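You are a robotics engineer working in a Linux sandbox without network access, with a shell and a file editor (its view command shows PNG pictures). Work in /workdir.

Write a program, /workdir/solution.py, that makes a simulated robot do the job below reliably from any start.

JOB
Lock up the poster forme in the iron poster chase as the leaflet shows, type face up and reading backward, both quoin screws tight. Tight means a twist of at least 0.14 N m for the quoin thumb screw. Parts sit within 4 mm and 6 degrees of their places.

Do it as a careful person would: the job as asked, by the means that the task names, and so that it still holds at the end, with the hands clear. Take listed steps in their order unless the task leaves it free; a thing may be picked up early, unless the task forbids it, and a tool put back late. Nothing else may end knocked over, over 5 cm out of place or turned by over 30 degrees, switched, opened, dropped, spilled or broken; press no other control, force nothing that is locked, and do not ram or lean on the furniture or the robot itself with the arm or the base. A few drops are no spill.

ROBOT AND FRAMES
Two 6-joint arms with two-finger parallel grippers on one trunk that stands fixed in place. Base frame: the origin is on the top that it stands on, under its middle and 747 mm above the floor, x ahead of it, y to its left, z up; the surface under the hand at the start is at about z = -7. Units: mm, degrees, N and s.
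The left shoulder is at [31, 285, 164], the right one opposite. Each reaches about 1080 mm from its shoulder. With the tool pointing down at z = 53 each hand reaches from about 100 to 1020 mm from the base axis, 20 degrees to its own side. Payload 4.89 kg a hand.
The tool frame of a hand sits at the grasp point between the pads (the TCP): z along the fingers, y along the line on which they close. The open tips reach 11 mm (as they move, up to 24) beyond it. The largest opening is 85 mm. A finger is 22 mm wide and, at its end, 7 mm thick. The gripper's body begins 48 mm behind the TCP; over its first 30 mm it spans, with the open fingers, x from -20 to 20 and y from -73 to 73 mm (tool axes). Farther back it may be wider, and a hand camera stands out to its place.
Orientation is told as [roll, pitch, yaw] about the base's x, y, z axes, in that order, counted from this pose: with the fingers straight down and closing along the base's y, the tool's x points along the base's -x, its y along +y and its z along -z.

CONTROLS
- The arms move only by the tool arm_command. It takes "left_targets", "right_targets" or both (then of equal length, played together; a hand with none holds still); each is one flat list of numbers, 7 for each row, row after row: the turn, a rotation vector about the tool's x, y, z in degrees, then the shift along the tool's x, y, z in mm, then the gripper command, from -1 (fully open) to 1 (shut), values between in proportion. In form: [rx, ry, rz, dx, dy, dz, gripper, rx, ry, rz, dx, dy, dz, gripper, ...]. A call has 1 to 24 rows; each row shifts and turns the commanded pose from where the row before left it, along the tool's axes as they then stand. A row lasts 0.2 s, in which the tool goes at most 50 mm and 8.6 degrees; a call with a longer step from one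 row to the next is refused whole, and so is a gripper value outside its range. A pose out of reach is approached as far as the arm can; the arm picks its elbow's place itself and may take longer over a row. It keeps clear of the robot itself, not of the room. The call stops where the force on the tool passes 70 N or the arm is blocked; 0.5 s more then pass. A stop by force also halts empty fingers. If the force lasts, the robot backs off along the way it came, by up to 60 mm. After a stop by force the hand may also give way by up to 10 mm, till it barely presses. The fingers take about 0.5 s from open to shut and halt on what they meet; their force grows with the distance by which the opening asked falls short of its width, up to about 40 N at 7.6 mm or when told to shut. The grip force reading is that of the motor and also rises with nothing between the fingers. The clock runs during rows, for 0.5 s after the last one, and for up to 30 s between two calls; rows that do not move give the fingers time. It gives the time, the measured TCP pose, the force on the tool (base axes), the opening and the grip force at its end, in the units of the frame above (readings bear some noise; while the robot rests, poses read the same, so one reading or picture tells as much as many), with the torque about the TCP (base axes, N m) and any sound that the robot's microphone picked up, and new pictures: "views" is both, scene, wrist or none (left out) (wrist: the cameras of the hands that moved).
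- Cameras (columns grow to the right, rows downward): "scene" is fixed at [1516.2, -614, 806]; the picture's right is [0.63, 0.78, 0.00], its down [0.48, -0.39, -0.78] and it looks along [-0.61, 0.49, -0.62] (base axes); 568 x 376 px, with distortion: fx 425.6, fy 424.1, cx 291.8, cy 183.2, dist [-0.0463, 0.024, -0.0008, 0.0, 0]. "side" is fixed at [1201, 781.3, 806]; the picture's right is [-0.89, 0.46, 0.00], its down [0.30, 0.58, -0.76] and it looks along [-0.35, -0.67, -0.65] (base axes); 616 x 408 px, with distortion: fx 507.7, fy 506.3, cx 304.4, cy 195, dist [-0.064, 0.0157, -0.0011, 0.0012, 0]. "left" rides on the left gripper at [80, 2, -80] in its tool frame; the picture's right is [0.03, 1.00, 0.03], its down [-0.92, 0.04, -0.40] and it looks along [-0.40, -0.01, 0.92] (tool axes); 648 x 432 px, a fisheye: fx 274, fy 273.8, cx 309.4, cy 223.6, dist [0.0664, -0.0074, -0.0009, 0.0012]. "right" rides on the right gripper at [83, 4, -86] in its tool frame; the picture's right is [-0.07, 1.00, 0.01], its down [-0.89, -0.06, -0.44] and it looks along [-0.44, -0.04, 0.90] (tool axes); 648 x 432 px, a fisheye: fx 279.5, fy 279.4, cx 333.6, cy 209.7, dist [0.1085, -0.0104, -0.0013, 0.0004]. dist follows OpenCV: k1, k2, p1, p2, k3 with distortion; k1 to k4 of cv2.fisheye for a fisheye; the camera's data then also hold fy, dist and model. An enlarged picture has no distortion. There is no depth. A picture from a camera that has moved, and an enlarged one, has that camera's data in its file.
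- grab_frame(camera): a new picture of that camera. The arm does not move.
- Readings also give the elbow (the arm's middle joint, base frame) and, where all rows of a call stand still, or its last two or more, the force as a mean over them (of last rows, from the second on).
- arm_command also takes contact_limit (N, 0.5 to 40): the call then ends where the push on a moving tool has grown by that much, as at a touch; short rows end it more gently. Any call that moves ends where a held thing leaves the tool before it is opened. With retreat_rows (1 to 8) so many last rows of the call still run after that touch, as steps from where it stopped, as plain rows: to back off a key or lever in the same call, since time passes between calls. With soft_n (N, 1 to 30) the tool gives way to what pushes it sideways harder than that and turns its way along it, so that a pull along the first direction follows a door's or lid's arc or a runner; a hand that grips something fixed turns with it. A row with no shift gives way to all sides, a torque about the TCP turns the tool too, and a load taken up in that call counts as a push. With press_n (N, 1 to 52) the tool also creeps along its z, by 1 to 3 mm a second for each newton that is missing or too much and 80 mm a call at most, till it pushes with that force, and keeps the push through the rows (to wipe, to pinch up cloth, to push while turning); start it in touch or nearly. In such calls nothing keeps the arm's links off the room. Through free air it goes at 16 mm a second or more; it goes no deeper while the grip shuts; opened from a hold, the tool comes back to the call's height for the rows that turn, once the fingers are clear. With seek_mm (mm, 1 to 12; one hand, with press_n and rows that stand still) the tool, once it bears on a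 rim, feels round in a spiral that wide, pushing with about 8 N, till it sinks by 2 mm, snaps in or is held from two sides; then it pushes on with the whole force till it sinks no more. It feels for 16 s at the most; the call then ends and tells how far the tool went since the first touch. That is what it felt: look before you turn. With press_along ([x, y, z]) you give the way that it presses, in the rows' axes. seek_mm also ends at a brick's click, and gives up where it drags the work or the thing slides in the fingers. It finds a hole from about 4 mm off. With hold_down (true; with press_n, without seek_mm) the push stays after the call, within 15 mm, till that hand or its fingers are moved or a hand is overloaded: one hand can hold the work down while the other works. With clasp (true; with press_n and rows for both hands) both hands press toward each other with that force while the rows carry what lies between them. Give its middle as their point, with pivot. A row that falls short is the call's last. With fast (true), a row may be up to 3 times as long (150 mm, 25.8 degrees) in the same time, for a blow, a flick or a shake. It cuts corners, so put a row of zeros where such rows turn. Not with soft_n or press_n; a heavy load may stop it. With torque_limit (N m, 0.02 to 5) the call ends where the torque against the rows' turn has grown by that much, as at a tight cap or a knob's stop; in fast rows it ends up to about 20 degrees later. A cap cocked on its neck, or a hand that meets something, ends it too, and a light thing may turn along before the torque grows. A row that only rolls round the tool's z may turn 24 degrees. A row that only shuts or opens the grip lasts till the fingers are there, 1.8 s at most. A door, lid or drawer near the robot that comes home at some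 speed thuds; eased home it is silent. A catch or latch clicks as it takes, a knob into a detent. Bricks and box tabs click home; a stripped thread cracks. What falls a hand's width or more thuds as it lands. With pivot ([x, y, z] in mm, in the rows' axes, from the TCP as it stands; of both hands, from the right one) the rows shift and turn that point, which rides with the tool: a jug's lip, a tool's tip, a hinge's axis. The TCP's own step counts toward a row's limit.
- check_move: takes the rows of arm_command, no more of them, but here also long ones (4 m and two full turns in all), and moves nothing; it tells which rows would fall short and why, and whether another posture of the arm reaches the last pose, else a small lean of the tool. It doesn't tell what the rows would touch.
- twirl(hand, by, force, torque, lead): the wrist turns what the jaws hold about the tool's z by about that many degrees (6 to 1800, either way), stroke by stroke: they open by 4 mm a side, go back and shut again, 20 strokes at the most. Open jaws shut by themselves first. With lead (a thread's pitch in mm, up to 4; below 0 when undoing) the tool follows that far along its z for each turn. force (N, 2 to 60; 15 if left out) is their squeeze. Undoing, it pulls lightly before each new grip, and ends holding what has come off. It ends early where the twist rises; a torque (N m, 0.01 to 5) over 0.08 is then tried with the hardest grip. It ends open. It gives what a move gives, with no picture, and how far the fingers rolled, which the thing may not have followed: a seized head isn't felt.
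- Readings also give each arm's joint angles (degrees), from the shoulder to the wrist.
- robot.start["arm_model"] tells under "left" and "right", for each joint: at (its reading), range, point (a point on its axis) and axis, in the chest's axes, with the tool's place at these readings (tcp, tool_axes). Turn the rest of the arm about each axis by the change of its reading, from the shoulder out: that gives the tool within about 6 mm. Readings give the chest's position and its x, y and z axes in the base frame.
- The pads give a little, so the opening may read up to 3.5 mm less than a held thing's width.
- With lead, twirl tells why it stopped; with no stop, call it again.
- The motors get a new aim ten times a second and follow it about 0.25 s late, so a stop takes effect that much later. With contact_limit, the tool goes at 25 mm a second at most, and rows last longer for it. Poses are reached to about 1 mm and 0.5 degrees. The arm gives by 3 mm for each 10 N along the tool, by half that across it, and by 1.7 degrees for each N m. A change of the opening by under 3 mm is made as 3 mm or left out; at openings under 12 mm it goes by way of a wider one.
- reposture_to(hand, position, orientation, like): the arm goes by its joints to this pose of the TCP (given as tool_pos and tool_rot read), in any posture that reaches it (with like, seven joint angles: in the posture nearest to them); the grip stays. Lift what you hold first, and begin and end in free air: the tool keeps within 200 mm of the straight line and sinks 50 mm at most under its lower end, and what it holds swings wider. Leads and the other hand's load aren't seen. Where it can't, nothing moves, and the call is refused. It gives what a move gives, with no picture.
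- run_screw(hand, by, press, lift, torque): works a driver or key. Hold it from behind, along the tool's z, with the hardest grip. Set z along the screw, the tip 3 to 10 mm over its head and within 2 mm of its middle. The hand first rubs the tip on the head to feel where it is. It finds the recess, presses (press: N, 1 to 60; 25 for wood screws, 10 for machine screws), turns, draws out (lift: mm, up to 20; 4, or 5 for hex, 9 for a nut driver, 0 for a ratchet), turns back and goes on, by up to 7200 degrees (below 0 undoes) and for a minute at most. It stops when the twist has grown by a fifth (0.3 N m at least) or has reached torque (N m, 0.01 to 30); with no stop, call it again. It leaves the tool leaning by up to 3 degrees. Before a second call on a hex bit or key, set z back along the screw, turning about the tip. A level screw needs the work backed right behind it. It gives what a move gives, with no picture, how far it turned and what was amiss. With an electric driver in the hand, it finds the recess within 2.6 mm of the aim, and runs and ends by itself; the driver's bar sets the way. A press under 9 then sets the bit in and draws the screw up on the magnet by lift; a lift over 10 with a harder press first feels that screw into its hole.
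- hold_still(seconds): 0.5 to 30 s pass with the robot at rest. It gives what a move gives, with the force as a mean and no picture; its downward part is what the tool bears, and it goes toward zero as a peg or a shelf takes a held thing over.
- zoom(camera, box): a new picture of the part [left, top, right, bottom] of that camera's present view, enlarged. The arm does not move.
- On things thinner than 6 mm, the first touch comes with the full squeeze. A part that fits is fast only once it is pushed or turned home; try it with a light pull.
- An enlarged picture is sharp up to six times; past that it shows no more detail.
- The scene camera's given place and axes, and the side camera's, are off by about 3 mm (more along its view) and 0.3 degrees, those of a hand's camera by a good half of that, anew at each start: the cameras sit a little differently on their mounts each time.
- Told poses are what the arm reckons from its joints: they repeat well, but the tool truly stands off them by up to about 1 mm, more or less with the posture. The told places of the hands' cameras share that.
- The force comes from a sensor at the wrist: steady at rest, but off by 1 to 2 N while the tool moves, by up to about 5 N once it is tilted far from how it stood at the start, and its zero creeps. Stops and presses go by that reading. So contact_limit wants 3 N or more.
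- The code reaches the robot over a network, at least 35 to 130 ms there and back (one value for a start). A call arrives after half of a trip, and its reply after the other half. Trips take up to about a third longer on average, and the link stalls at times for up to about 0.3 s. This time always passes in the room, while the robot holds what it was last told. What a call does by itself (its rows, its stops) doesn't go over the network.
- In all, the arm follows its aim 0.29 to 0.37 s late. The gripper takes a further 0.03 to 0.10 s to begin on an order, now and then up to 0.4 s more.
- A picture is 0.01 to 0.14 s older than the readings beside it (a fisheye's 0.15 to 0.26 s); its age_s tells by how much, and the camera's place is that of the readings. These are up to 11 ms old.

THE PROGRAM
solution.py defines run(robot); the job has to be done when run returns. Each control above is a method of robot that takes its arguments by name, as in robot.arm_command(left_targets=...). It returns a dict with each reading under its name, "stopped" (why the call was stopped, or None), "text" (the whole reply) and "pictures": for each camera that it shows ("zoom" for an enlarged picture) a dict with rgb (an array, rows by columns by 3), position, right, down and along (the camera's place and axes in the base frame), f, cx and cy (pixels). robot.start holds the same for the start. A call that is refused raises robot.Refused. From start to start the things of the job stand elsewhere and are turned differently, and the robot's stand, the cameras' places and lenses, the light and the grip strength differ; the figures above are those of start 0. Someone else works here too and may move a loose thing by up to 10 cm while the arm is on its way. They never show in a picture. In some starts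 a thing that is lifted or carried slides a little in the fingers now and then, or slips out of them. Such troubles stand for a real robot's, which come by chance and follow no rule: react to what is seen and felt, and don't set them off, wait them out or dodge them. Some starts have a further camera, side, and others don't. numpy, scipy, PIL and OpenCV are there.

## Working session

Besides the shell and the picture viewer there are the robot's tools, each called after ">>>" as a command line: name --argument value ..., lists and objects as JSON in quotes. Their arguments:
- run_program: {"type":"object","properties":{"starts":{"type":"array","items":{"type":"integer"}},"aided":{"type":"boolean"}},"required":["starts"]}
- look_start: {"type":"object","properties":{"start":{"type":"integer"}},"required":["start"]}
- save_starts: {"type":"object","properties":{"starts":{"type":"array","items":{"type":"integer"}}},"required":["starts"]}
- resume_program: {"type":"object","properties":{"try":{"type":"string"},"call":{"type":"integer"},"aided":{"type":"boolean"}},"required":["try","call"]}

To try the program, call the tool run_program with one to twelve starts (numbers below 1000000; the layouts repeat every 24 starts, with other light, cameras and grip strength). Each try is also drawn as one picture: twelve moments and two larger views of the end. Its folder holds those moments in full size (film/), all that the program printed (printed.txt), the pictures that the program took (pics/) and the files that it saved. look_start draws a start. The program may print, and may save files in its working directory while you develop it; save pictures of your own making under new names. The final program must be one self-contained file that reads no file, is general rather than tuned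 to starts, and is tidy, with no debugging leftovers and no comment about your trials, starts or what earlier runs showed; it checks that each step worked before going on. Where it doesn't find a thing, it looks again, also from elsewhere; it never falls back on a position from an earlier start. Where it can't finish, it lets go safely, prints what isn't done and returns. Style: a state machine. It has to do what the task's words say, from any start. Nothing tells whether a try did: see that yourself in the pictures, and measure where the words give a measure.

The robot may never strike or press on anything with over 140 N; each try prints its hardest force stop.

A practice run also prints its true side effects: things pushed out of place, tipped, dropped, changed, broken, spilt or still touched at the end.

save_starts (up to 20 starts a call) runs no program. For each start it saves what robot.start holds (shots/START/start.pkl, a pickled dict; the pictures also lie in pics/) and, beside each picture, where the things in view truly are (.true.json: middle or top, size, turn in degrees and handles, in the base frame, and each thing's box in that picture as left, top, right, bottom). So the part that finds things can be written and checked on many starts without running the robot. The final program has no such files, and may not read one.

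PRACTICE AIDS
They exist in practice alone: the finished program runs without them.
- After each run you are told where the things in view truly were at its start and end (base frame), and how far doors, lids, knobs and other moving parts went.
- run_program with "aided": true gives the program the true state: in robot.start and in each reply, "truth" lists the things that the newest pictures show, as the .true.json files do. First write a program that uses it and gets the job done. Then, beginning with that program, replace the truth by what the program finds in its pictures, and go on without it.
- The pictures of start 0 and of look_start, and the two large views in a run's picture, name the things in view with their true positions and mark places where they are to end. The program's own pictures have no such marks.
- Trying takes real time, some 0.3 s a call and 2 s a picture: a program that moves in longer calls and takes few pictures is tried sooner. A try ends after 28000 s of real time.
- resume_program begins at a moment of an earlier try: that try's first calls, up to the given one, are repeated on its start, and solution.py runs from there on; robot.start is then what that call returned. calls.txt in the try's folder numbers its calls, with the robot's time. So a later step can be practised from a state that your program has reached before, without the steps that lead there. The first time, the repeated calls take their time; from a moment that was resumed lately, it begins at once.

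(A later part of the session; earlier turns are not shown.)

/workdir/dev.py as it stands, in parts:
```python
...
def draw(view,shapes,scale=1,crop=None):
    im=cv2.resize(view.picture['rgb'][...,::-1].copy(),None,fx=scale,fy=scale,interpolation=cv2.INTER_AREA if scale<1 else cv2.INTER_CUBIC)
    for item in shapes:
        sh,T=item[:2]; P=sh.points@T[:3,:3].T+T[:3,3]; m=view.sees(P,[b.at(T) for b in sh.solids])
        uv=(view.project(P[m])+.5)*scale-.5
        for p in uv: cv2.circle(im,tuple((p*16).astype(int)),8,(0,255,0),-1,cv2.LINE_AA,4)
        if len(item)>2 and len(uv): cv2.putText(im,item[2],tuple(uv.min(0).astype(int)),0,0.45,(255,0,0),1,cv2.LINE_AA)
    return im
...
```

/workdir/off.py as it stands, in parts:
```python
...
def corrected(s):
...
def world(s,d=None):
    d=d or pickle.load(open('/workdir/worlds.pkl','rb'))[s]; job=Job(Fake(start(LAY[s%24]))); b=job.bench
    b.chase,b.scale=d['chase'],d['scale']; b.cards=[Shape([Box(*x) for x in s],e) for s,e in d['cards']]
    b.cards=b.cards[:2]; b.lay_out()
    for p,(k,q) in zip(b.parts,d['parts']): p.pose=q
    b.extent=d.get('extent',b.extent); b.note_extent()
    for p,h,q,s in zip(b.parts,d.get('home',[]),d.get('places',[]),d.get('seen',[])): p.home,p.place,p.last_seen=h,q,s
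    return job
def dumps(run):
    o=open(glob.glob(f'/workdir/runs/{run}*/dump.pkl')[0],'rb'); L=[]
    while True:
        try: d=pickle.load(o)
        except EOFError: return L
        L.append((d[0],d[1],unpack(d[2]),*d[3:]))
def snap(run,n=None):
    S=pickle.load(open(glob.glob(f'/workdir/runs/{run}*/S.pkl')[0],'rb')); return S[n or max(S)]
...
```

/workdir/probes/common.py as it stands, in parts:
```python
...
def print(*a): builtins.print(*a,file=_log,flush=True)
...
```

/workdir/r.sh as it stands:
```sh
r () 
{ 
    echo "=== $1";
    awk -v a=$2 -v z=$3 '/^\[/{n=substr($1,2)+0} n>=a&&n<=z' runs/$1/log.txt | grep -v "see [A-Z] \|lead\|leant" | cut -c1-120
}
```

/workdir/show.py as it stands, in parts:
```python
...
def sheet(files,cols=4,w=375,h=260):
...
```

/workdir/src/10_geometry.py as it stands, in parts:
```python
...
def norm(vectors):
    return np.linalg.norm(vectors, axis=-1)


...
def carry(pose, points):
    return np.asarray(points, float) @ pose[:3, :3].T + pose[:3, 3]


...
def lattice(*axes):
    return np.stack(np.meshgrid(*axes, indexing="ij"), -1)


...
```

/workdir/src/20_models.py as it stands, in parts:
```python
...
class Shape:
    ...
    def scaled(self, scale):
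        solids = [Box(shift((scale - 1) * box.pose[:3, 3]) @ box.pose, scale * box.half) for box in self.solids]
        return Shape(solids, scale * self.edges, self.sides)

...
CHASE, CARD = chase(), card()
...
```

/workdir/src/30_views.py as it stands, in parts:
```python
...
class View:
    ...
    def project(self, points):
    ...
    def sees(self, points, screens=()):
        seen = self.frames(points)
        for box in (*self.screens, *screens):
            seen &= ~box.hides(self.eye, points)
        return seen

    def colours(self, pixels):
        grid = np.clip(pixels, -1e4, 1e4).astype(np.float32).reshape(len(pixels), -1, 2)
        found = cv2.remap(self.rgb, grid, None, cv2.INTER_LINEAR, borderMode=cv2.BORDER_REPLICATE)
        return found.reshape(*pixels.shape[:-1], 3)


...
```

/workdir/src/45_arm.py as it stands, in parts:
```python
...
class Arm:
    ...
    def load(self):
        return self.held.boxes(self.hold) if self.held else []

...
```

```bash
cd /workdir && cat src/40_kinematics.py; cat probes/common.py probes/full.py build.py; cat t_job.py off.py
```

```text
# ----------------------------------------------------------------------------
# The arms' geometry. A posture is [swing of the arm, reach of its wrist,
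# height of the TCP, outward tilt, sideways lean and roll of the tool].
# ----------------------------------------------------------------------------
DOWN = turn(Y * 180)
WIDE = 85.2
FINGER_WIDTH, FINGER_THICKNESS, TIP_THICKNESS, TIP_LENGTH = 22.0, 12.5, 7.0, 4.5
UPPER_ARM, FOREARM, WRIST_ASIDE, WRIST_AHEAD, TOOL_LENGTH = 425.0, 392.0, 134.0, 100.0, 242.0
FOREARM_RADII = [41] * 19 + [57, 57, 57, 52, 46]
LIMITS = np.array([[-80, 60, -30, -50, -55, -170], [80, 815, 650, 70, 55, 170]])
EFFORT = np.array([12.0, 1.0, 1.0, 5.0, 5.0, 2.0])
PARKED = np.array([-12.0, 270.0, 420.0, 0.0, 0.0, 0.0])
TRUNK = Box.standing(130, 130, 0, 700)
BASES = [Box.standing(200, 200, -15, 100).at(shift([60, y, 0])) for y in (-420, 420)]


def tip_reach(opening):
    """How far the finger tips stand beyond the TCP."""
    return 57.15 * np.sqrt(1 - (opening / 114.3 - 0.1028) ** 2) - 32.85


def fingers(opening):
    """The ends of both fingers as boxes in the tool's frame."""
    tip, x = tip_reach(opening), FINGER_WIDTH / 2
    return [Box.between([-x, side * opening / 2, tip - top], [x, side * (opening / 2 + thickness), tip - bottom])
            for side in (-1, 1)
            for thickness, bottom, top in ((TIP_THICKNESS, 0, TIP_LENGTH), (FINGER_THICKNESS, TIP_LENGTH, 38))]


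def hand_balls(opening):
    """The gripper above its fingers, with its camera, as rows of centre and radius in the tool's frame."""
    knuckle = opening / 2 + 18
    return np.array([[0, -knuckle, -38, 20], [0, knuckle, -38, 20], [0, -52, -66, 23], [0, 52, -66, 23],
                     [0, 0, -88, 42], [0, 0, -125, 45], [0, 0, -165, 45], [0, 0, -205, 42],
                     [84, 2, -100, 30], [50, 0, -125, 25], [-48, 0, -85, 28]], float)


def gaps(balls, others):
    """For each set of balls, its least distance from the other balls."""
    apart = cdist(balls[..., :3].reshape(-1, 3), others[:, :3]) - others[:, 3]
    return (apart.min(1).reshape(balls.shape[:2]) - balls[..., 3]).min(1)


class Linkage:
    """Relates the postures of one arm, its tool's poses and the room that it takes up."""

    def __init__(self, side):
        self.inward = np.array([1, -side, 1])
        self.shoulder = np.array([60.0, 420.0 * side, 164.0])

    def axes(self, swing):
        cos, sin = np.cos(swing)[:, None], np.sin(swing)[:, None]
        return (cos * X + sin * Y) * self.inward, (cos * Y - sin * X) * self.inward

    def postures(self, poses):
        poses = np.reshape(poses, (-1, 4, 4))
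        tool_x, tool_z = poses[:, :3, 0], poses[:, :3, 2]
        wrist = poses[:, :3, 3] - TOOL_LENGTH * tool_z - self.shoulder
        swing = np.radians(heading(wrist * self.inward)) - np.arcsin(np.minimum(WRIST_ASIDE / norm(wrist[:, :2]), 1))
        out, aside = self.axes(swing)
        tilt = np.arctan2((tool_z * out).sum(1), -tool_z[:, 2])
        lean = np.arcsin(np.clip((tool_z * aside).sum(1), -1, 1))
        back = -np.cos(tilt)[:, None] * out - np.sin(tilt)[:, None] * Z
        roll = np.arctan2((np.cross(tool_z, back) * tool_x).sum(1), (back * tool_x).sum(1))
        reach = (wrist * out).sum(1) - WRIST_AHEAD * np.cos(tilt)
        return np.column_stack([np.degrees(swing), reach, poses[:, 2, 3], *np.degrees([tilt, lean, roll])])

    def joints(self, postures):
        """The tool's poses, and for each the first wrist joint and the arm's two level axes."""
        postures = np.reshape(postures, (-1, 6))
        out, aside = self.axes(np.radians(postures[:, 0]))
        tilt, lean, roll = np.radians(postures[:, 3:]).T[..., None]
        ahead = np.cos(tilt) * out + np.sin(tilt) * Z
        tool_z = np.cos(lean) * (np.sin(tilt) * out - np.cos(tilt) * Z) + np.sin(lean) * aside
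        tool_x = -np.cos(roll) * ahead - np.sin(roll) * np.cross(tool_z, ahead)
        onward = WRIST_ASIDE * aside + WRIST_AHEAD * ahead + TOOL_LENGTH * tool_z
        wrist = self.shoulder + postures[:, 1:2] * out
        wrist[:, 2] = postures[:, 2] - onward[:, 2]
        poses = np.tile(np.eye(4), (len(postures), 1, 1))
        poses[:, :3] = np.stack([tool_x, np.cross(tool_z, tool_x), tool_z, wrist + onward], -1)
        return poses, wrist, out, aside

    def poses(self, postures):
        return self.joints(postures)[0]

    def allows(self, postures):
        span = norm(self.joints(postures)[1] - self.shoulder)
        return ((postures > LIMITS[0]) & (postures < LIMITS[1])).all(1) & (span > 150) & (span < 811)

    def body(self, postures):
        """For each posture, the balls that fill the arm's upper and its lower half."""
        poses, wrist, out, aside = self.joints(postures)
        span = norm(wrist - self.shoulder)
        rise = np.arcsin((wrist[:, 2] - self.shoulder[2]) / span)
        rise += np.arccos(np.clip((span ** 2 + UPPER_ARM ** 2 - FOREARM ** 2) / (2 * span * UPPER_ARM), -1, 1))
        elbow = self.shoulder + UPPER_ARM * (np.cos(rise)[:, None] * out + np.sin(rise)[:, None] * Z)
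        shoulder = np.broadcast_to(self.shoulder, wrist.shape)

        def rod(start, end, radius, count):
            return np.insert(np.linspace(start, end, count, axis=1), 3, radius, -1)

        upper = [rod(shoulder - 120 * Z, shoulder, 65, 3), rod(shoulder + 70 * aside, shoulder + 155 * aside, 60, 3),
                 rod(shoulder + 138 * aside, elbow + 138 * aside, 54, 12),
                 rod(elbow + 25 * aside, elbow + 147 * aside, 56, 6)]
        second, third = wrist + WRIST_ASIDE * aside, poses[:, :3, 3] - TOOL_LENGTH * poses[:, :3, 2]
        lower = [rod(elbow + 7 * aside, wrist + 7 * aside, FOREARM_RADII, 24), rod(wrist - 20 * aside, second, 43, 6),
                 rod(1.3 * second - 0.3 * third, third, 45, 5)]
        return np.hstack(upper), np.hstack(lower)


def placed_balls(poses, balls):
    centres = balls[:, :3] @ poses[:, :3, :3].transpose(0, 2, 1) + poses[:, None, :3, 3]
    return np.dstack([centres, np.broadcast_to(balls[:, 3], centres.shape[:2])])


@dataclass
class Space:
    """What one arm has to keep clear of: tall boxes, low boxes, the bench's top and the other arm."""
    linkage: Linkage
    tall: list
    low: list
    floor: float
    other: np.ndarray

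    def arm_room(self, postures, opening=WIDE):
        """The least clearance of the arm and the gripper's body in each posture."""
        postures = np.reshape(postures, (-1, 6))
        possible, room = self.linkage.allows(postures), np.full(len(postures), -1e3)
        if possible.any():
            upper, lower = self.linkage.body(postures[possible])
            hand = placed_balls(self.linkage.poses(postures[possible]), hand_balls(opening))
            whole = np.hstack([upper[:, 8:], lower, hand])
            own = norm(hand[:, :, None, :3] - upper[:, None, :16, :3]) - hand[:, :, None, 3] - upper[:, None, :16, 3]
            rooms = [own.min((1, 2)) - 8, gaps(whole[:, ::2], self.other) - 30,
                     (hand[..., 2] - hand[..., 3]).min(1) - self.floor]
            rooms += [(box.distance(whole[..., :3]) - whole[..., 3]).min(1) for box in self.tall]
            rooms += [(box.distance(hand[..., :3]) - hand[..., 3]).min(1) + 4 for box in self.low]
            room[possible] = np.min(rooms, 0)
        return room

    def tip_room(self, poses, boxes, spacing=11):
        """The least clearance, in each pose of the tool, of boxes that ride with it."""
        poses = np.reshape(poses, (-1, 4, 4))
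        local = np.vstack([box.points(spacing) for box in boxes])
        points = placed_balls(poses, np.insert(local, 3, 0, 1))[..., :3]
        room = np.minimum(points[..., 2].min(1) - self.floor, 30)
        for box in (*self.tall, *self.low):
            near = box.distance(poses[:, :3, 3]) < norm(local).max() + 30
            if near.any():
                room[near] = np.minimum(room[near], box.distance(points[near]).min(1))
        return room

    def own_room(self, postures, boxes):
        """The least clearance, in each posture, of boxes that ride with the tool from the arm's upper half."""
        balls = np.insert(np.vstack([box.points(25) for box in boxes]), 3, 0, 1)
        points, upper = placed_balls(self.linkage.poses(postures), balls), self.linkage.body(postures)[0]
        return (norm(points[:, :, None, :3] - upper[:, None, :12, :3]) - upper[:, None, :12, 3]).min((1, 2)) - 10

    def route(self, start, goal, opening, load, effort):
        """Postures that lead from one posture to another with room to spare, or None."""
        def room(postures):
            tips = self.tip_room(self.linkage.poses(postures), [*fingers(opening), *load])
            own = self.own_room(postures, load or fingers(opening)[::2])
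            return np.column_stack([self.arm_room(postures, opening), tips, own])

        def leg(one, other):
            return np.linspace(one, other, int(norm((other - one) * EFFORT) / 12) + 2)

        wanted = np.minimum(room(np.array([start, goal])).min(0) - 1.5 * effort, np.array([18, 10, 20]) / effort ** 0.5)
        stops = [start, goal]
        for end, roll, (pull, lift) in itertools.product(
                (start, goal), (start[5], goal[5]), ((0, 0), (6, 25), (30, 70), (-70, 40), (90, 180), (190, 330))):
            stops.append([*(end[:5] + [0, -pull, lift, 0, 0]), roll])
        chance = np.random.default_rng()
        for spread in np.linspace(0.2, 1.5, 30 * effort):
            stop = start + chance.random() * (goal - start) + spread * chance.normal(size=6) * [12, 110, 0, 6, 0, 30]
            stops.append(stop + [0, 0, spread * 250 * chance.random(), 0, 0, 0])
        for end, spread in itertools.product((start, goal), np.linspace(20, 130, 70 * (effort - 1))):
            stops.append(end + spread * (chance.normal(size=6) / EFFORT + [0, 0, 0.7, 0, 0, 0]))
        stops = np.array(stops)
        stops = stops[(room(stops) >= wanted).all(1)]
        costs, checked = (cdist(stops * EFFORT, stops * EFFORT) + 40) ** effort, set()
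        for _ in range(300 * effort):
            before = dijkstra(costs, indices=0, return_predecessors=True)[1]
            if before[1] < 0:
                break
            chain = [(before[1], 1)]
            while chain[0][0]:
                chain.insert(0, (before[chain[0][0]], chain[0][0]))
            for one, other in chain:
                if (one, other) not in checked and (room(leg(stops[one], stops[other])) < wanted).any():
                    costs[one, other] = costs[other, one] = np.inf
                    break
                checked.add((one, other))
            else:
                return np.vstack([leg(stops[one], stops[other]) for one, other in chain])
        return None


import pickle,time
def pack(v): return dict(picture={**v.picture,'rgb':cv2.imencode('.png',v.picture['rgb'])[1]},tool=v.tool,pose=v.pose,screens=[(b.pose,b.half) for b in v.screens])
def f(x,n=1): return ' '.join(f'{v:.{n}f}' for v in np.ravel(x))
def snapshot(job):
    b=job.bench
    return dict(chase=b.chase,scale=b.scale,cards=[([(x.pose,x.half) for x in c.solids],c.edges) for c in b.cards],parts=[(p.kind,p.pose) for p in b.parts],arms=[(a.correction,a.offset) for a in job.rig.arms],home=[p.home for p in b.parts],extent=b.extent,places=[p.place for p in b.parts],seen=[p.last_seen for p in b.parts])
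def restore(job,d):
    b=job.bench; b.chase,b.scale=d['chase'],d['scale']; b.cards=[Shape([Box(*x) for x in s],e) for s,e in d['cards']]
    b.cards=b.cards[:2]; b.lay_out()
    for p,(k,q) in zip(b.parts,d['parts']): p.pose=q
    b.extent=d.get('extent',b.extent); b.note_extent()
    for p,h,q,s in zip(b.parts,d.get('home',[]),d.get('places',[]),d.get('seen',[])): p.home,p.place,p.last_seen=h,q,s
    for a,(c,o) in zip(job.rig.arms,d['arms']): a.correction,a.offset=c,o
import builtins,traceback
_log=open('log.txt','w') if __name__!='solution' else None
def print(*a): builtins.print(*a,file=_log,flush=True)
say=builtins.print
def run(robot):
    try: main(robot)
    except Exception as e:
        print(traceback.format_exc()); say('EXC',repr(e)[:150])
if 'STATE' in globals():
    _init=Job.__init__
    def _resumed(self,robot):
        pics={}
        for c in ('scene','left','right'): pics.update(robot.grab_frame(camera=c)['pictures'])
        robot.start={**robot.hold_still(seconds=0.5),'pictures':pics}; _init(self,robot); _n[0]=CALL+4
    Job.__init__=_resumed
_S={}; _n=[0]
def note(job,state):
    if job.bench.parts: _S[_n[0]]=snapshot(job); pickle.dump(_S,open('S.pkl','wb'))
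    if state.name not in('CHOOSE','DELIVER','FETCH'): print(f'[{_n[0]}]',state.name,job.part and job.part.kind,'t',job.rig.arms[0].readings['t'])
_call=Arm.call
def _counted(self,control,**a):
    _n[0]+=1; r=_call(self,control,**a)
    x=' '.join(l for l in r['text'].split('\n') if not l.startswith(('left_','right_','chest','t:','left j','right j','hardest','stops so')))
    if 'leant' in x or r['stopped'] and 'contact' not in r['stopped'] and 'as was asked' not in r['stopped']: print('  !!',_n[0],x[:200])
    if control not in('zoom','grab_frame'): builtins.print(_n[0],self.name,control,f(self.pose[:3,3]),'P',f(self.posture,0),'F',f(self.force),'o',self.opening,x,file=_log2,flush=True)
    return r
_log2=open('calls2.txt','w') if _log else None
def dump(tag,view,part,*rest):
    with open('dump.pkl','ab') as o: pickle.dump((tag,_n[0],{**pack(view),'picture':{**view.picture,'rgb':cv2.imencode('.jpg',view.picture['rgb'],[1,97,cv2.IMWRITE_JPEG_SAMPLING_FACTOR,cv2.IMWRITE_JPEG_SAMPLING_FACTOR_444])[1]}},part.kind,*rest),o)
Arm.call=_counted
def main(robot):
    job=Job(robot)
    if 'STATE' in globals(): restore(job,pickle.loads(STATE)); job.run(State.CHOOSE)
    else: job.run()
import glob,sys,pickle,base64
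def source(extra=None,state=None):
    s=''.join(open(f).read() for f in sorted(glob.glob('/workdir/src/*.py')))
    if extra=='final': return ''.join(l for l in s.splitlines(True) if not l.rstrip().endswith('#D'))
    if state:
        f,*n=state.split(':'); d=pickle.load(open(f,'rb')); d=d[int(n[0])] if n else d
        s+='\nCALL=%s'%(n[-1] if n else 0)+'\nSTATE=%r\n'%pickle.dumps({k:v for k,v in d.items() if k not in('wide','overview')})
    return s+('\n'+open('/workdir/probes/common.py').read()+open(extra).read() if extra else '')
if __name__=='__main__': open('/workdir/solution.py','w').write(source(*sys.argv[1:]))
from off import *
import off
from multiprocessing import Pool
cv2.setNumThreads(1)
off.note=off.say=lambda *a:None
def one(s):
    job=world(s%24); b=job.bench; out=[]; t0=time.time(); rng=np.random.default_rng(s); P=job.planner
    off.print=lambda *a: out.append('<'+a[0][:60]+'>') if a[0].startswith(('Set','Not')) else None
    def scatter(p,c,r):
        while True:
            T=flat(*(c[:2]+rng.uniform(.4,1)*r*toward(rng.uniform(0,360))[:2]),b.top,rng.uniform(0,360) if p.pose is None else heading(p.pose[:,0])+rng.uniform(-20,20))
            if not any(p.shape.hull.grown(8).at(T).meets(x) for x in b.low([p])+BASES) and min(norm(T[:2,3]-[60,y]) for y in(420,-420))<1075: p.pose=T; return
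    for p in b.steps:
        if p.pose is None: scatter(p,carry(b.chase,[400,-40,0]),150)
    if s>=24:
        for i in rng.choice(17,5,replace=False): scatter(b.steps[i],b.steps[i].middle,90)
    b.note_extent()
    class H:
        def pick(s,arm,p,g): arm.held,arm.hold,arm.gripped=p,inverse(g.squared.pose),g.width; out.append(p.kind[:2]+':'+arm.name[0]+'~'*any(g.lean))
        def put_aside(s,m): m.arm.held=None; m.part.pose=m.goal; out[-1]+='b' if b.in_chase(m.part.middle) else '_'
        def put_in(s,m):
            m.arm.held=None; m.part.pose=b.settled(m.part,shift(-2.5*m.setting.slid*m.part.place[:3,0])@m.goal); out.pop()
        def seat(s,m): m.arm.held=None; m.part.pose=m.part.place@shift(-7*Z); out.pop()
        def tighten(s,p):
            if not P.holds(p,[p.pose],head_grasps(p,range(0,180,15),[0]),margin=1): out.append('<NOTWIRL>')
            p.home=True
        def push(s,p,way,short=0): P.push(p,way); p.pose=shift(way*(way@(p.place-p.pose)[:3,3]-short))@p.pose; p.home=not short
        def sweep(s,k): k.part.pose=k.end; out.append(f'({k.part.kind[:2]}{k.gain:.0f})')
    job.hands=H()
    def inspect(): job.inspected=job.part.kind if job.part else 'all'; return State.CHOOSE
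    job.inspect=inspect; job.leave=job.recover=lambda:State.END; off.MOST_STATES=220
    job.run(State.CHOOSE); ok=all(p.near_place(4,6) for p in b.steps)
    print(s,'ok' if ok else 'FAIL',f(time.time()-t0,0),' '.join(out)[:400],flush=True)
    if not ok: cv2.imwrite(f'v/rake{s}.png',plot(job,[p for p in b.loose() if not P.in_reach(p,p.pose)])); pickle.dump([p.pose for p in b.parts],open(f'v/fail{s}.pkl','wb'))
with Pool(2) as P: P.map(one,[int(a) for a in sys.argv[1:]] or range(24),1)
from dev import *
import build,time,sys,os; exec(build.source())
SC=dict(zip(range(24),[1.035,1.046,1.026,0.985,1.053,0.961,0.968,0.946,0.961,0.922,1.063,0.972,1.026,0.998,0.993,0.979,0.956,1.058,0.937,0.979,0.972,0.922,0.946,1.015]))
def unpack(d):
    v=View({**d['picture'],'rgb':cv2.imdecode(d['picture']['rgb'],1)},[Box(*b) for b in d['screens']]); v.tool=d['tool']
    if 'pose' in d: v.pose=d['pose']
    return v
GS=[0,1,2,4,5,7,9,10,12,16,17,20,21]
def gathered(s): return {k:[unpack(d) for d in L] for k,L in pickle.load(open(glob.glob(f'/workdir/runs/01[45]_start{s}/views.pkl')[0],'rb')).items()}
def f(x,n=2): return ' '.join(f'{v:.{n}f}' for v in np.ravel(x))
def corrected(s):
    G=gathered(s); T,k,H=pickle.load(open('/workdir/ch.pkl','rb'))[s]; d=start(s)
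    M={h:inverse(G[h][0].tool)@G[h][0].told for h in H}
    for L in G.values():
        for v in L:
            if v.tool is not None:
                h=min(M,key=lambda h:np.abs(M[h]-inverse(v.tool)@v.told).sum()); v.arm=h
                v.pose=shift(-H[h][1])@v.tool@H[h][0]@inverse(v.tool)@v.told
    return G,T,k,T[2,3]-12*k
def kind_of(n): return n[-1].upper() if 'letter' in n else {'beech furniture stick':'beech stick','brass rule':'rule','red side stick':'side stick','steel quoin':'quoin','quoin thumb screw':'screw'}[n]
def tpose(t,top): return flat(*t['centre'][:2],top,t['yaw'])
def cards_of(s): return [Box(*b) for c in pickle.load(open('/workdir/cards.pkl','rb'))[s] for b in c if c[1][0][1,3]>-400 and c[1][0][0,3]<900]
class Fake:
    class Refused(Exception): pass
    def __init__(s,d): s.start=d
def world(s,d=None):
    d=d or pickle.load(open('/workdir/worlds.pkl','rb'))[s]; job=Job(Fake(start(LAY[s%24]))); b=job.bench
    b.chase,b.scale=d['chase'],d['scale']; b.cards=[Shape([Box(*x) for x in s],e) for s,e in d['cards']]
    b.cards=b.cards[:2]; b.lay_out()
    for p,(k,q) in zip(b.parts,d['parts']): p.pose=q
    b.extent=d.get('extent',b.extent); b.note_extent()
    for p,h,q,s in zip(b.parts,d.get('home',[]),d.get('places',[]),d.get('seen',[])): p.home,p.place,p.last_seen=h,q,s
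    return job
def dumps(run):
    o=open(glob.glob(f'/workdir/runs/{run}*/dump.pkl')[0],'rb'); L=[]
    while True:
        try: d=pickle.load(o)
        except EOFError: return L
        L.append((d[0],d[1],unpack(d[2]),*d[3:]))
def snap(run,n=None):
    S=pickle.load(open(glob.glob(f'/workdir/runs/{run}*/S.pkl')[0],'rb')); return S[n or max(S)]
def reachmap(job,arm,pts,tilts=(0,15,30,45,-25)):
    sp=job.rig.space(arm); sp.low=[]; ok=np.zeros(len(pts),bool); az=heading(pts-arm.linkage.shoulder)
    F=np.array([flat(*p,a) for p,a in zip(pts,az)])
    for t in tilts: ok|=sp.arm_room(arm.linkage.postures(F@bite(30,2.5,-t)),50)>6
    return ok
def plot(job,mark=(),extra=(),S=2.6,reach=True):
    b=job.bench; px=lambda P:np.int32((np.array(P)[...,[1,0]]-[-780,250 if b.chase[0,3]>600 else -100])/S); im=np.full((int(950/S),int(1560/S),3),255,'u1')
    pts=lattice(np.arange(-100,1200,15.),np.arange(-780,780,15.),[b.top]).reshape(-1,3)
    for k,a in enumerate(job.rig.arms*reach):
        for p in px(pts[reachmap(job,a,pts)]): im[max(p[1]-3,0):max(p[1]+3,0),max(p[0]-3,0):p[0]+3,2*k]=215
    def box(x,c): cv2.polylines(im,[cv2.convexHull(px(x.points(1e4)))],True,c,1,cv2.LINE_AA)
    for x in b.fixtures()+b.tall(): box(x,(120,120,120))
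    for p in b.lying():
        c=(0,0,255) if p in mark else (0,0,0); box(p.hull,c); cv2.putText(im,p.kind[:2] if len(p.kind)>1 else p.kind,tuple(px(p.middle)+[-4,4]),0,.35,c,1)
    for x,c in extra: box(x,c)
    return im
```

```bash
cd /workdir && ls runs/026_start84 runs/026_start84/pics | head -30; cat dv.py show.py | head -60; source r.sh; r 026_start77 640 720 | head -70
```

```text
runs/026_start84:
S.pkl
calls.txt
calls2.txt
dump.pkl
film
film.png
log.txt
pics
printed.txt
solution.py

runs/026_start84/pics:
000_left.json
000_left.png
000_right.json
000_right.png
000_scene.json
000_scene.png
000_side.json
000_side.png
003_scene.json
003_scene.png
004_side.json
004_side.png
006_right.json
006_right.png
008_left.json
008_left.png
014_zoom.json
from off import *
import show
def dv(run,a,z,kinds=None,n=12,zoom=60,cols=6):
    b=world(int(run.split('start')[1]),snap(run)).bench; ims=[]
    for d in dumps(run):
        if not a<=d[1]<=z or kinds and d[3] not in kinds: continue
        sh=SHAPES[d[3]].scaled(b.scale); T=d[4]@d[5] if d[0]=='hold' else d[4]; v=d[2]
        uv=v.project(sh.hull.at(T).grown(zoom/3).points(1e3)); c=(uv.min(0)+uv.max(0))/2; h=np.ptp(uv,axis=0).max()/2; k=125/h
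        im=draw(v,[(sh,T)],k); im=cv2.getRectSubPix(im,(250,250),tuple(map(float,c*k))); cv2.putText(im,f'{d[0]} {d[1]}',(2,14),0,.5,(0,255,255),1); ims.append(im)
    show.sheet(ims[:n],cols,250,250)
if __name__=='__main__': dv(sys.argv[1],int(sys.argv[2]),int(sys.argv[3]),sys.argv[4:])
import sys,glob,cv2,numpy as np
def sheet(files,cols=4,w=375,h=260):
    ims=[]
    for f in files:
        im=cv2.imread(f) if isinstance(f,str) else f; k=min(w/im.shape[1],h/im.shape[0]); im=cv2.resize(im,None,fx=k,fy=k,interpolation=cv2.INTER_AREA)[:h,:w]
        o=np.zeros((h,w,3),'u1'); o[:im.shape[0],:im.shape[1]]=im
        if isinstance(f,str): cv2.putText(o,f.split('/')[-1][:-4],(2,14),0,.5,(0,255,255),1,cv2.LINE_AA)
        ims.append(o)
    ims+=[ims[0]*0]*(-len(ims)%cols)
    cv2.imwrite('/workdir/v/a.png',np.vstack([np.hstack(ims[i:i+cols]) for i in range(0,len(ims),cols)]))
if __name__=='__main__':
    F=sys.argv[1:]; c=min(len(F),4 if len(F)>6 or len(F)==4 else 3); w=min(1500//c,640); sheet(F,c,w,w*7//10)
=== 026_start77
[661] PUSH beech stick t 1080.4
  pushed True open 0 5.7 4.5 F 0.8 0.3 -0.5
  see beech stick 0.67 moved -0.2 0.1 -0.1 at 0.1 -3.1
[671] PLAN side stick t 1099.8
  side stick left 621 126 stage
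  see side stick 0.84 moved 0.3 0.6 0.6 at 90.9 -200.0
  grip 15.4 15.1 68.1 err -0.2 0.3 -0.3 F 0.2 -1.4 2.1 lean 0
  hold 0.3 0.8 -0.2 r 0.2 -0.1 -0.3 0.96 0.86 0.86 0.50 0.66
  hold 0.4 -0.1 -0.1 r 0.1 -0.2 0.1 0.96 0.84 0.88 0.54 0.70
  lowered 1.4 off 0.6 -0.3 1.4 F -1.2 -0.1 1.7
[691] PLAN side stick t 1128.1
  side stick left 32 9 in
  see side stick 0.86 moved 0.1 -0.1 -0.2 at 0.5 -150.0
  grip 15.4 15.1 60.2 err -1.0 -0.0 -0.3 F 0.2 -0.6 0.1 lean 0
  hold -0.1 1.1 -0.4 r -0.2 0.8 -0.1 0.91 0.54 0.67 0.51 0.50
  hold 0.1 -0.3 0.0 r 0.0 -0.6 0.2 0.87 0.76 0.76 0.72 0.67
  see side stick 0.87 moved -0.2 -1.6 -0.5 at 0.1 -1.5
[714] INSPECT quoin t 1154.8
  see beech stick 0.81 moved -1.4 0.9 -0.4 at 1.2 0.1
  see rule 0.87 moved -0.0 -0.2 -0.1 at 0.4 -0.7
  see beech stick 0.87 moved 0.2 0.1 -0.2 at 0.2 -3.3
  see side stick 0.88 moved -0.2 -0.1 0.0 at 0.2 -1.4
[720] PUSH beech stick t 1160.7
  pushed False open 0 6.2 7.9 F 4.4 -1.6 -0.6
  see beech stick 0.75 moved -0.0 0.9 -0.9 at 1.2 0.0
```

```bash
cd /workdir && grep -n -A22 "TIGHTEN" runs/026_start77/log.txt | grep -v "see [A-Z] " | cut -c1-150 | head -60; grep -n "beside the screw" -B8 runs/026_start84/log.txt | cut -c1-140; python - <<'E'
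import json,glob
f=glob.glob('/workdir/shots/0/pics/*scene.true.json')[0]
d=json.load(open(f))
for t in (d if isinstance(d,list) else d.get('things',d)):
    print({k:v for k,v in t.items() if k!='box'})
E
```

```text
319:[859] TIGHTEN screw t 1361.3
320-  see screw 0.91 moved -0.0 -0.1 0.0 at 0.1 1.6
321-  twirl None 720.0 1.9 0.1 -1.7 35.2
322-  twirl None 720.0 0.9 0.3 -3.4 34.4
323-  !! 869 fingers rolled: 691.0 strokes: 7 stopped: the twist at the wrist rose to the torque asked for
324-  twirl the twist at the wrist rose to the torque asked for 691.0 0.8 0.3 -3.3 34.0
325-  twist 0.220 -14.2 24.0
326:[878] TIGHTEN screw t 1536.3
327-  see screw 0.87 moved -0.1 0.3 0.0 at 1.1 -0.9
328-  twirl None 720.0 0.6 -1.2 -1.0 34.4
329-  twirl None 720.0 -1.1 -0.3 -2.2 34.4
330-  !! 890 fingers rolled: 691.0 strokes: 7 stopped: the twist at the wrist rose to the torque asked for
331-  twirl the twist at the wrist rose to the torque asked for 691.0 -0.6 -1.7 1.1 34.0
332-  twist 0.760 -4.7 24.0
333-[899] INSPECT None t 1727.0
334-  see beech stick 0.84 moved 0.2 0.2 -0.0 at 0.3 0.4
340-  see rule 0.86 moved 0.1 0.1 -0.1 at 0.2 -0.1
345-  see beech stick 0.90 moved 0.0 0.1 -0.4 at 0.1 -0.6
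346-  see side stick 0.89 moved 0.6 1.2 -0.9 at -0.2 -1.1
347-  see quoin 0.90 moved -0.6 -0.0 -1.3 at -0.7 -0.4
348-  see quoin 0.86 moved 3.0 0.2 -1.0 at -3.4 -0.3
370-  see S 0.88 moved 0.4 0.0 0.1 at 0.4 -0.2
371-  see beech stick 0.89 moved 1.1 -0.1 -0.5 at 0.1 -1.0
372-  see side stick 0.87 moved -0.4 0.1 0.0 at -0.3 0.0
373-  see quoin 0.93 moved -0.2 0.5 0.0 at -0.4 0.2
374-  see quoin 0.91 moved 0.1 0.1 0.1 at 0.1 0.2
375-[893] PLAN screw t 1546.2
376-  screw left 47 15 in
377-  see screw 0.73 moved -0.1 -0.2 0.0 at 158.7 123.2
378:Setback: the fingers met something beside the screw.
{'name': 'poster letter p', 'centre': [978.0, 9.0, 5.0], 'size': [31.0, 52.0, 24.0], 'yaw': -169.0, 'tilt': 0, 'foot_top_z': [-7.0, 17.0]}
{'name': 'poster letter r', 'centre': [1035.0, -88.0, 5.0], 'size': [32.0, 52.0, 24.0], 'yaw': -88.0, 'tilt': 0, 'foot_top_z': [-7.0, 17.0]}
{'name': 'poster letter i', 'centre': [1070.0, -278.0, 5.0], 'size': [17.0, 52.0, 24.0], 'yaw': -137.0, 'tilt': 0, 'foot_top_z': [-7.0, 17.0]}
{'name': 'poster letter n', 'centre': [797.0, -385.0, 5.0], 'size': [34.0, 52.0, 24.0], 'yaw': 136.0, 'tilt': 0, 'foot_top_z': [-7.0, 17.0]}
{'name': 'poster letter t', 'centre': [814.0, -306.0, 5.0], 'size': [30.0, 52.0, 24.0], 'yaw': -156.0, 'tilt': 0, 'foot_top_z': [-7.0, 17.0]}
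{'name': 'poster letter s', 'centre': [717.0, -246.0, 5.0], 'size': [37.0, 52.0, 24.0], 'yaw': -169.0, 'tilt': 0, 'foot_top_z': [-7.0, 17.0]}
{'name': 'poster letter a', 'centre': [882.0, -384.0, 5.0], 'size': [40.0, 52.0, 24.0], 'yaw': 33.0, 'tilt': 0, 'foot_top_z': [-7.0, 17.0]}
{'name': 'poster letter l', 'centre': [749.0, -311.0, 5.0], 'size': [33.0, 52.0, 24.0], 'yaw': -66.0, 'tilt': 0, 'foot_top_z': [-7.0, 17.0]}
{'name': 'poster letter e', 'centre': [889.0, -196.0, 5.0], 'size': [35.0, 52.0, 24.0], 'yaw': 155.0, 'tilt': 0, 'foot_top_z': [-7.0, 17.0]}
{'name': 'beech furniture stick', 'centre': [864.0, 286.0, 2.0], 'size': [146.0, 18.0, 17.0], 'yaw': 176.0, 'tilt': 0, 'foot_top_z': [-7.0, 10.0]}
{'name': 'beech furniture stick', 'centre': [680.0, 167.0, 2.0], 'size': [146.0, 18.0, 17.0], 'yaw': -79.0, 'tilt': 0, 'foot_top_z': [-7.0, 10.0]}
{'name': 'brass rule', 'centre': [911.0, 153.0, 5.0], 'size': [146.0, 12.0, 24.0], 'yaw': -2.0, 'tilt': 0, 'foot_top_z': [-7.0, 17.0]}
{'name': 'red side stick', 'centre': [782.0, 174.0, 2.0], 'size': [173.0, 17.0, 17.0], 'yaw': -79.0, 'tilt': 0, 'foot_top_z': [-7.0, 10.0]}
{'name': 'steel quoin', 'centre': [731.0, 226.0, 6.0], 'size': [145.0, 21.0, 25.0], 'yaw': -74.0, 'tilt': 0, 'foot_top_z': [-7.0, 18.0]}
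{'name': 'steel quoin', 'centre': [788.0, -524.0, 6.0], 'size': [145.0, 21.0, 25.0], 'yaw': -110.0, 'tilt': 0, 'foot_top_z': [-7.0, 18.0]}
{'name': 'quoin thumb screw', 'centre': [654.0, 497.0, 7.0], 'size': [26.0, 26.0, 28.0], 'yaw': 153.0, 'tilt': 0, 'foot_top_z': [-7.0, 21.0]}
```

```bash
cd /workdir && export OMP_NUM_THREADS=1 OPENBLAS_NUM_THREADS=1; cat > t.py <<'E'
from off import *
import show
run='026_start84'
b=world(84,snap(run)).bench
ims=[]
for d in dumps(run):
    if 893<=d[1]<=899 and d[3]=='screw' or d[3]=='T' and 880<d[1]<893:
        v=d[2]; ims.append(draw(v,[(CHASE.scaled(b.scale),b.chase)],1))
show.sheet(ims[:2],2,700,560)
E
python t.py
```

```text
(no output)
```

View /workdir/v/a.png

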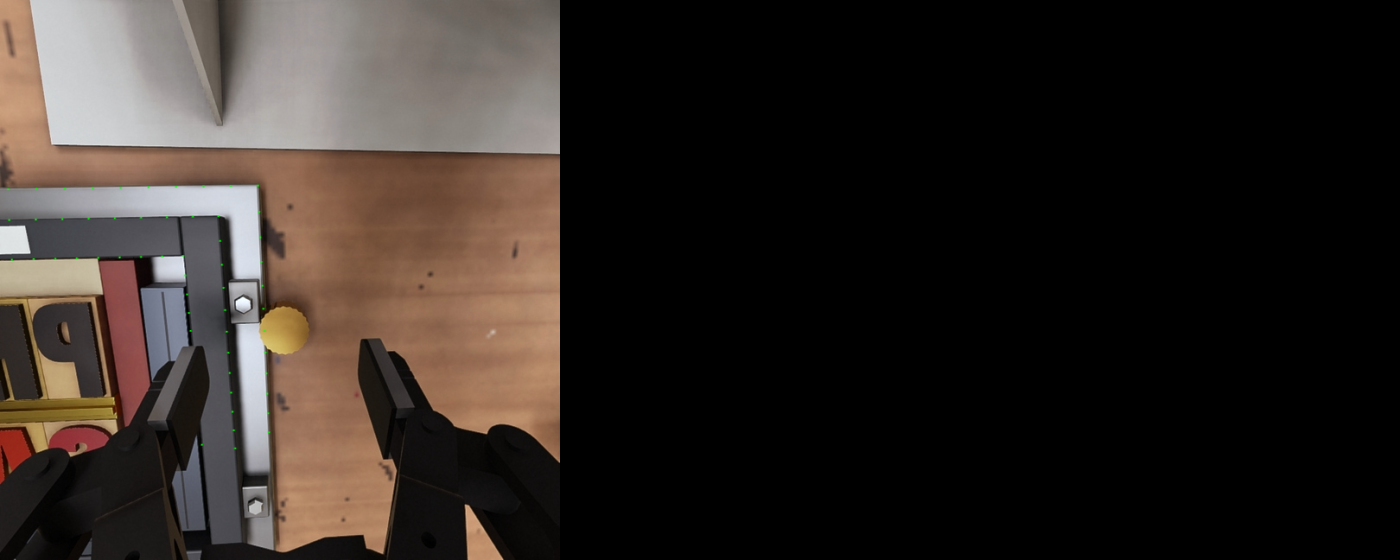

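```bash
cd /workdir && export OMP_NUM_THREADS=1 OPENBLAS_NUM_THREADS=1; cat > t.py <<'E'
from off import *
import show
ims=[]
for s in (0,5,9):
    G,T,k,top=corrected(s)
    key=[x for x in G if x in('left','right','chase','close')]
    L=[v for x in G for v in G[x] if v.tool is not None]
    pts=carry(T,k*lattice(np.arange(-140,140,.7),np.arange(140,-140,-.7),[6.0])[:,:,0].transpose(1,0,2))
    v=max(L,key=lambda v:v.sees(pts[::10,::10]).mean()*100-norm(v.eye-T[:3,3])/30)
    im=np.ascontiguousarray(v.colours(v.project(pts)).astype('u1')[...,::-1])
    for a in range(-140,141,20):
        p=int((a+140)/.7); cv2.line(im,(p,0),(p,6+6*(a==0)),(0,255,0)); cv2.line(im,(0,p),(6+6*(a==0),p),(0,255,0))
    ims.append(im)
show.sheet(ims,3,400,400)
E
python t.py
```

```text
(no output)
```

View /workdir/v/a.png

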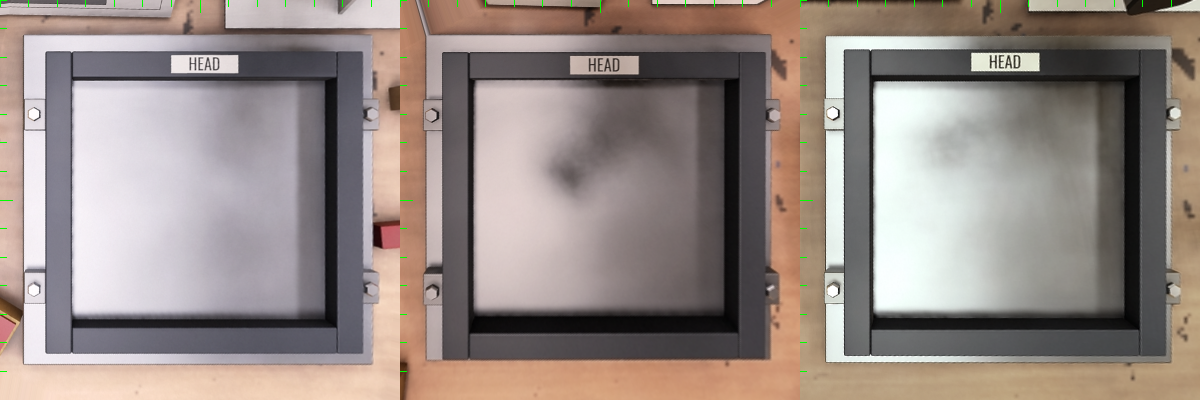

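```bash
cd /workdir && cat > t.py <<'E'
import glob,re
for d in sorted(glob.glob('runs/02[56]_*')):
    out=[];n=0;kind='';prev='';tot=0
    for l in open(d+'/log.txt'):
        if l[0]=='[': n=l.split()[0]
        m=re.match(r'  (.*) (left|right) -?\d+ \d+ (in|stage|rake)',l)
        if m: kind=m[1][:2]
        if l.startswith('  hold'):
            tot+=1
            w=l.split(); v=[float(x) for x in w[1:4]+w[5:8]]
            first=prev.startswith('  grip')
            if max(map(abs,v[:3]))>2.2 or abs(v[4])>3.5: out.append(f"{n}{kind}{'*' if first else ''}({v[0]:.0f},{v[2]:.0f},{v[4]:.0f}|{w[8]},{max(w[9:])})")
        prev=l
    print(d[5:],tot,' '.join(out)[:900])
E
python t.py
```

```text
025_start1 43 [486]si(-1,2,4|0.69,0.85)
025_start3 16 [51]be*(-0,-3,-2|0.72,0.55) [284]ru*(-0,-3,2|0.75,0.77)
025_start6 41 
025_start9 38 [596]qu*(1,2,-13|0.53,0.86) [619]qu*(0,2,-11|0.63,0.88) [619]qu(-4,2,-4|0.49,0.62)
026_start72 19 [295]si(0,1,-4|0.89,0.82)
026_start74 54 
026_start75 224 [744]qu*(-1,2,-5|0.66,0.67) [794]sc*(5,-3,-21|0.77,0.78) [905]sc*(-4,4,1|0.74,0.80) [1212]sc*(-4,4,1|0.75,0.79) [1354]sc*(-3,4,1|0.73,0.78) [1538]sc*(-4,4,1|0.77,0.79) [1598]sc*(-4,4,1|0.78,0.80) [1678]sc*(-3,4,1|0.81,0.81) [2008]sc*(-3,3,1|0.73,0.81) [2028]sc*(-3,4,0|0.77,0.79) [2225]sc*(-3,4,1|0.77,0.79) [2473]sc*(-4,5,2|0.75,0.80) [2514]sc*(-2,1,0|0.84,0.82)
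026_start76 53 [350]ru*(-1,-1,-4|0.77,0.81)
026_start77 65 
026_start78 43 
026_start79 34 [492]be*(3,-7,6|0.08,0.50) [492]be(-1,2,-7|0.67,0.74)
026_start80 44 
026_start83 2 [51]be*(-0,-2,-7|0.77,0.80)
026_start84 58 [462]be(-4,4,0|0.58,0.81) [653]S(0,4,-2|0.47,0.72)
026_start85 40 [87]be*(-0,4,-3|0.79,0.81)
026_start86 20 
```

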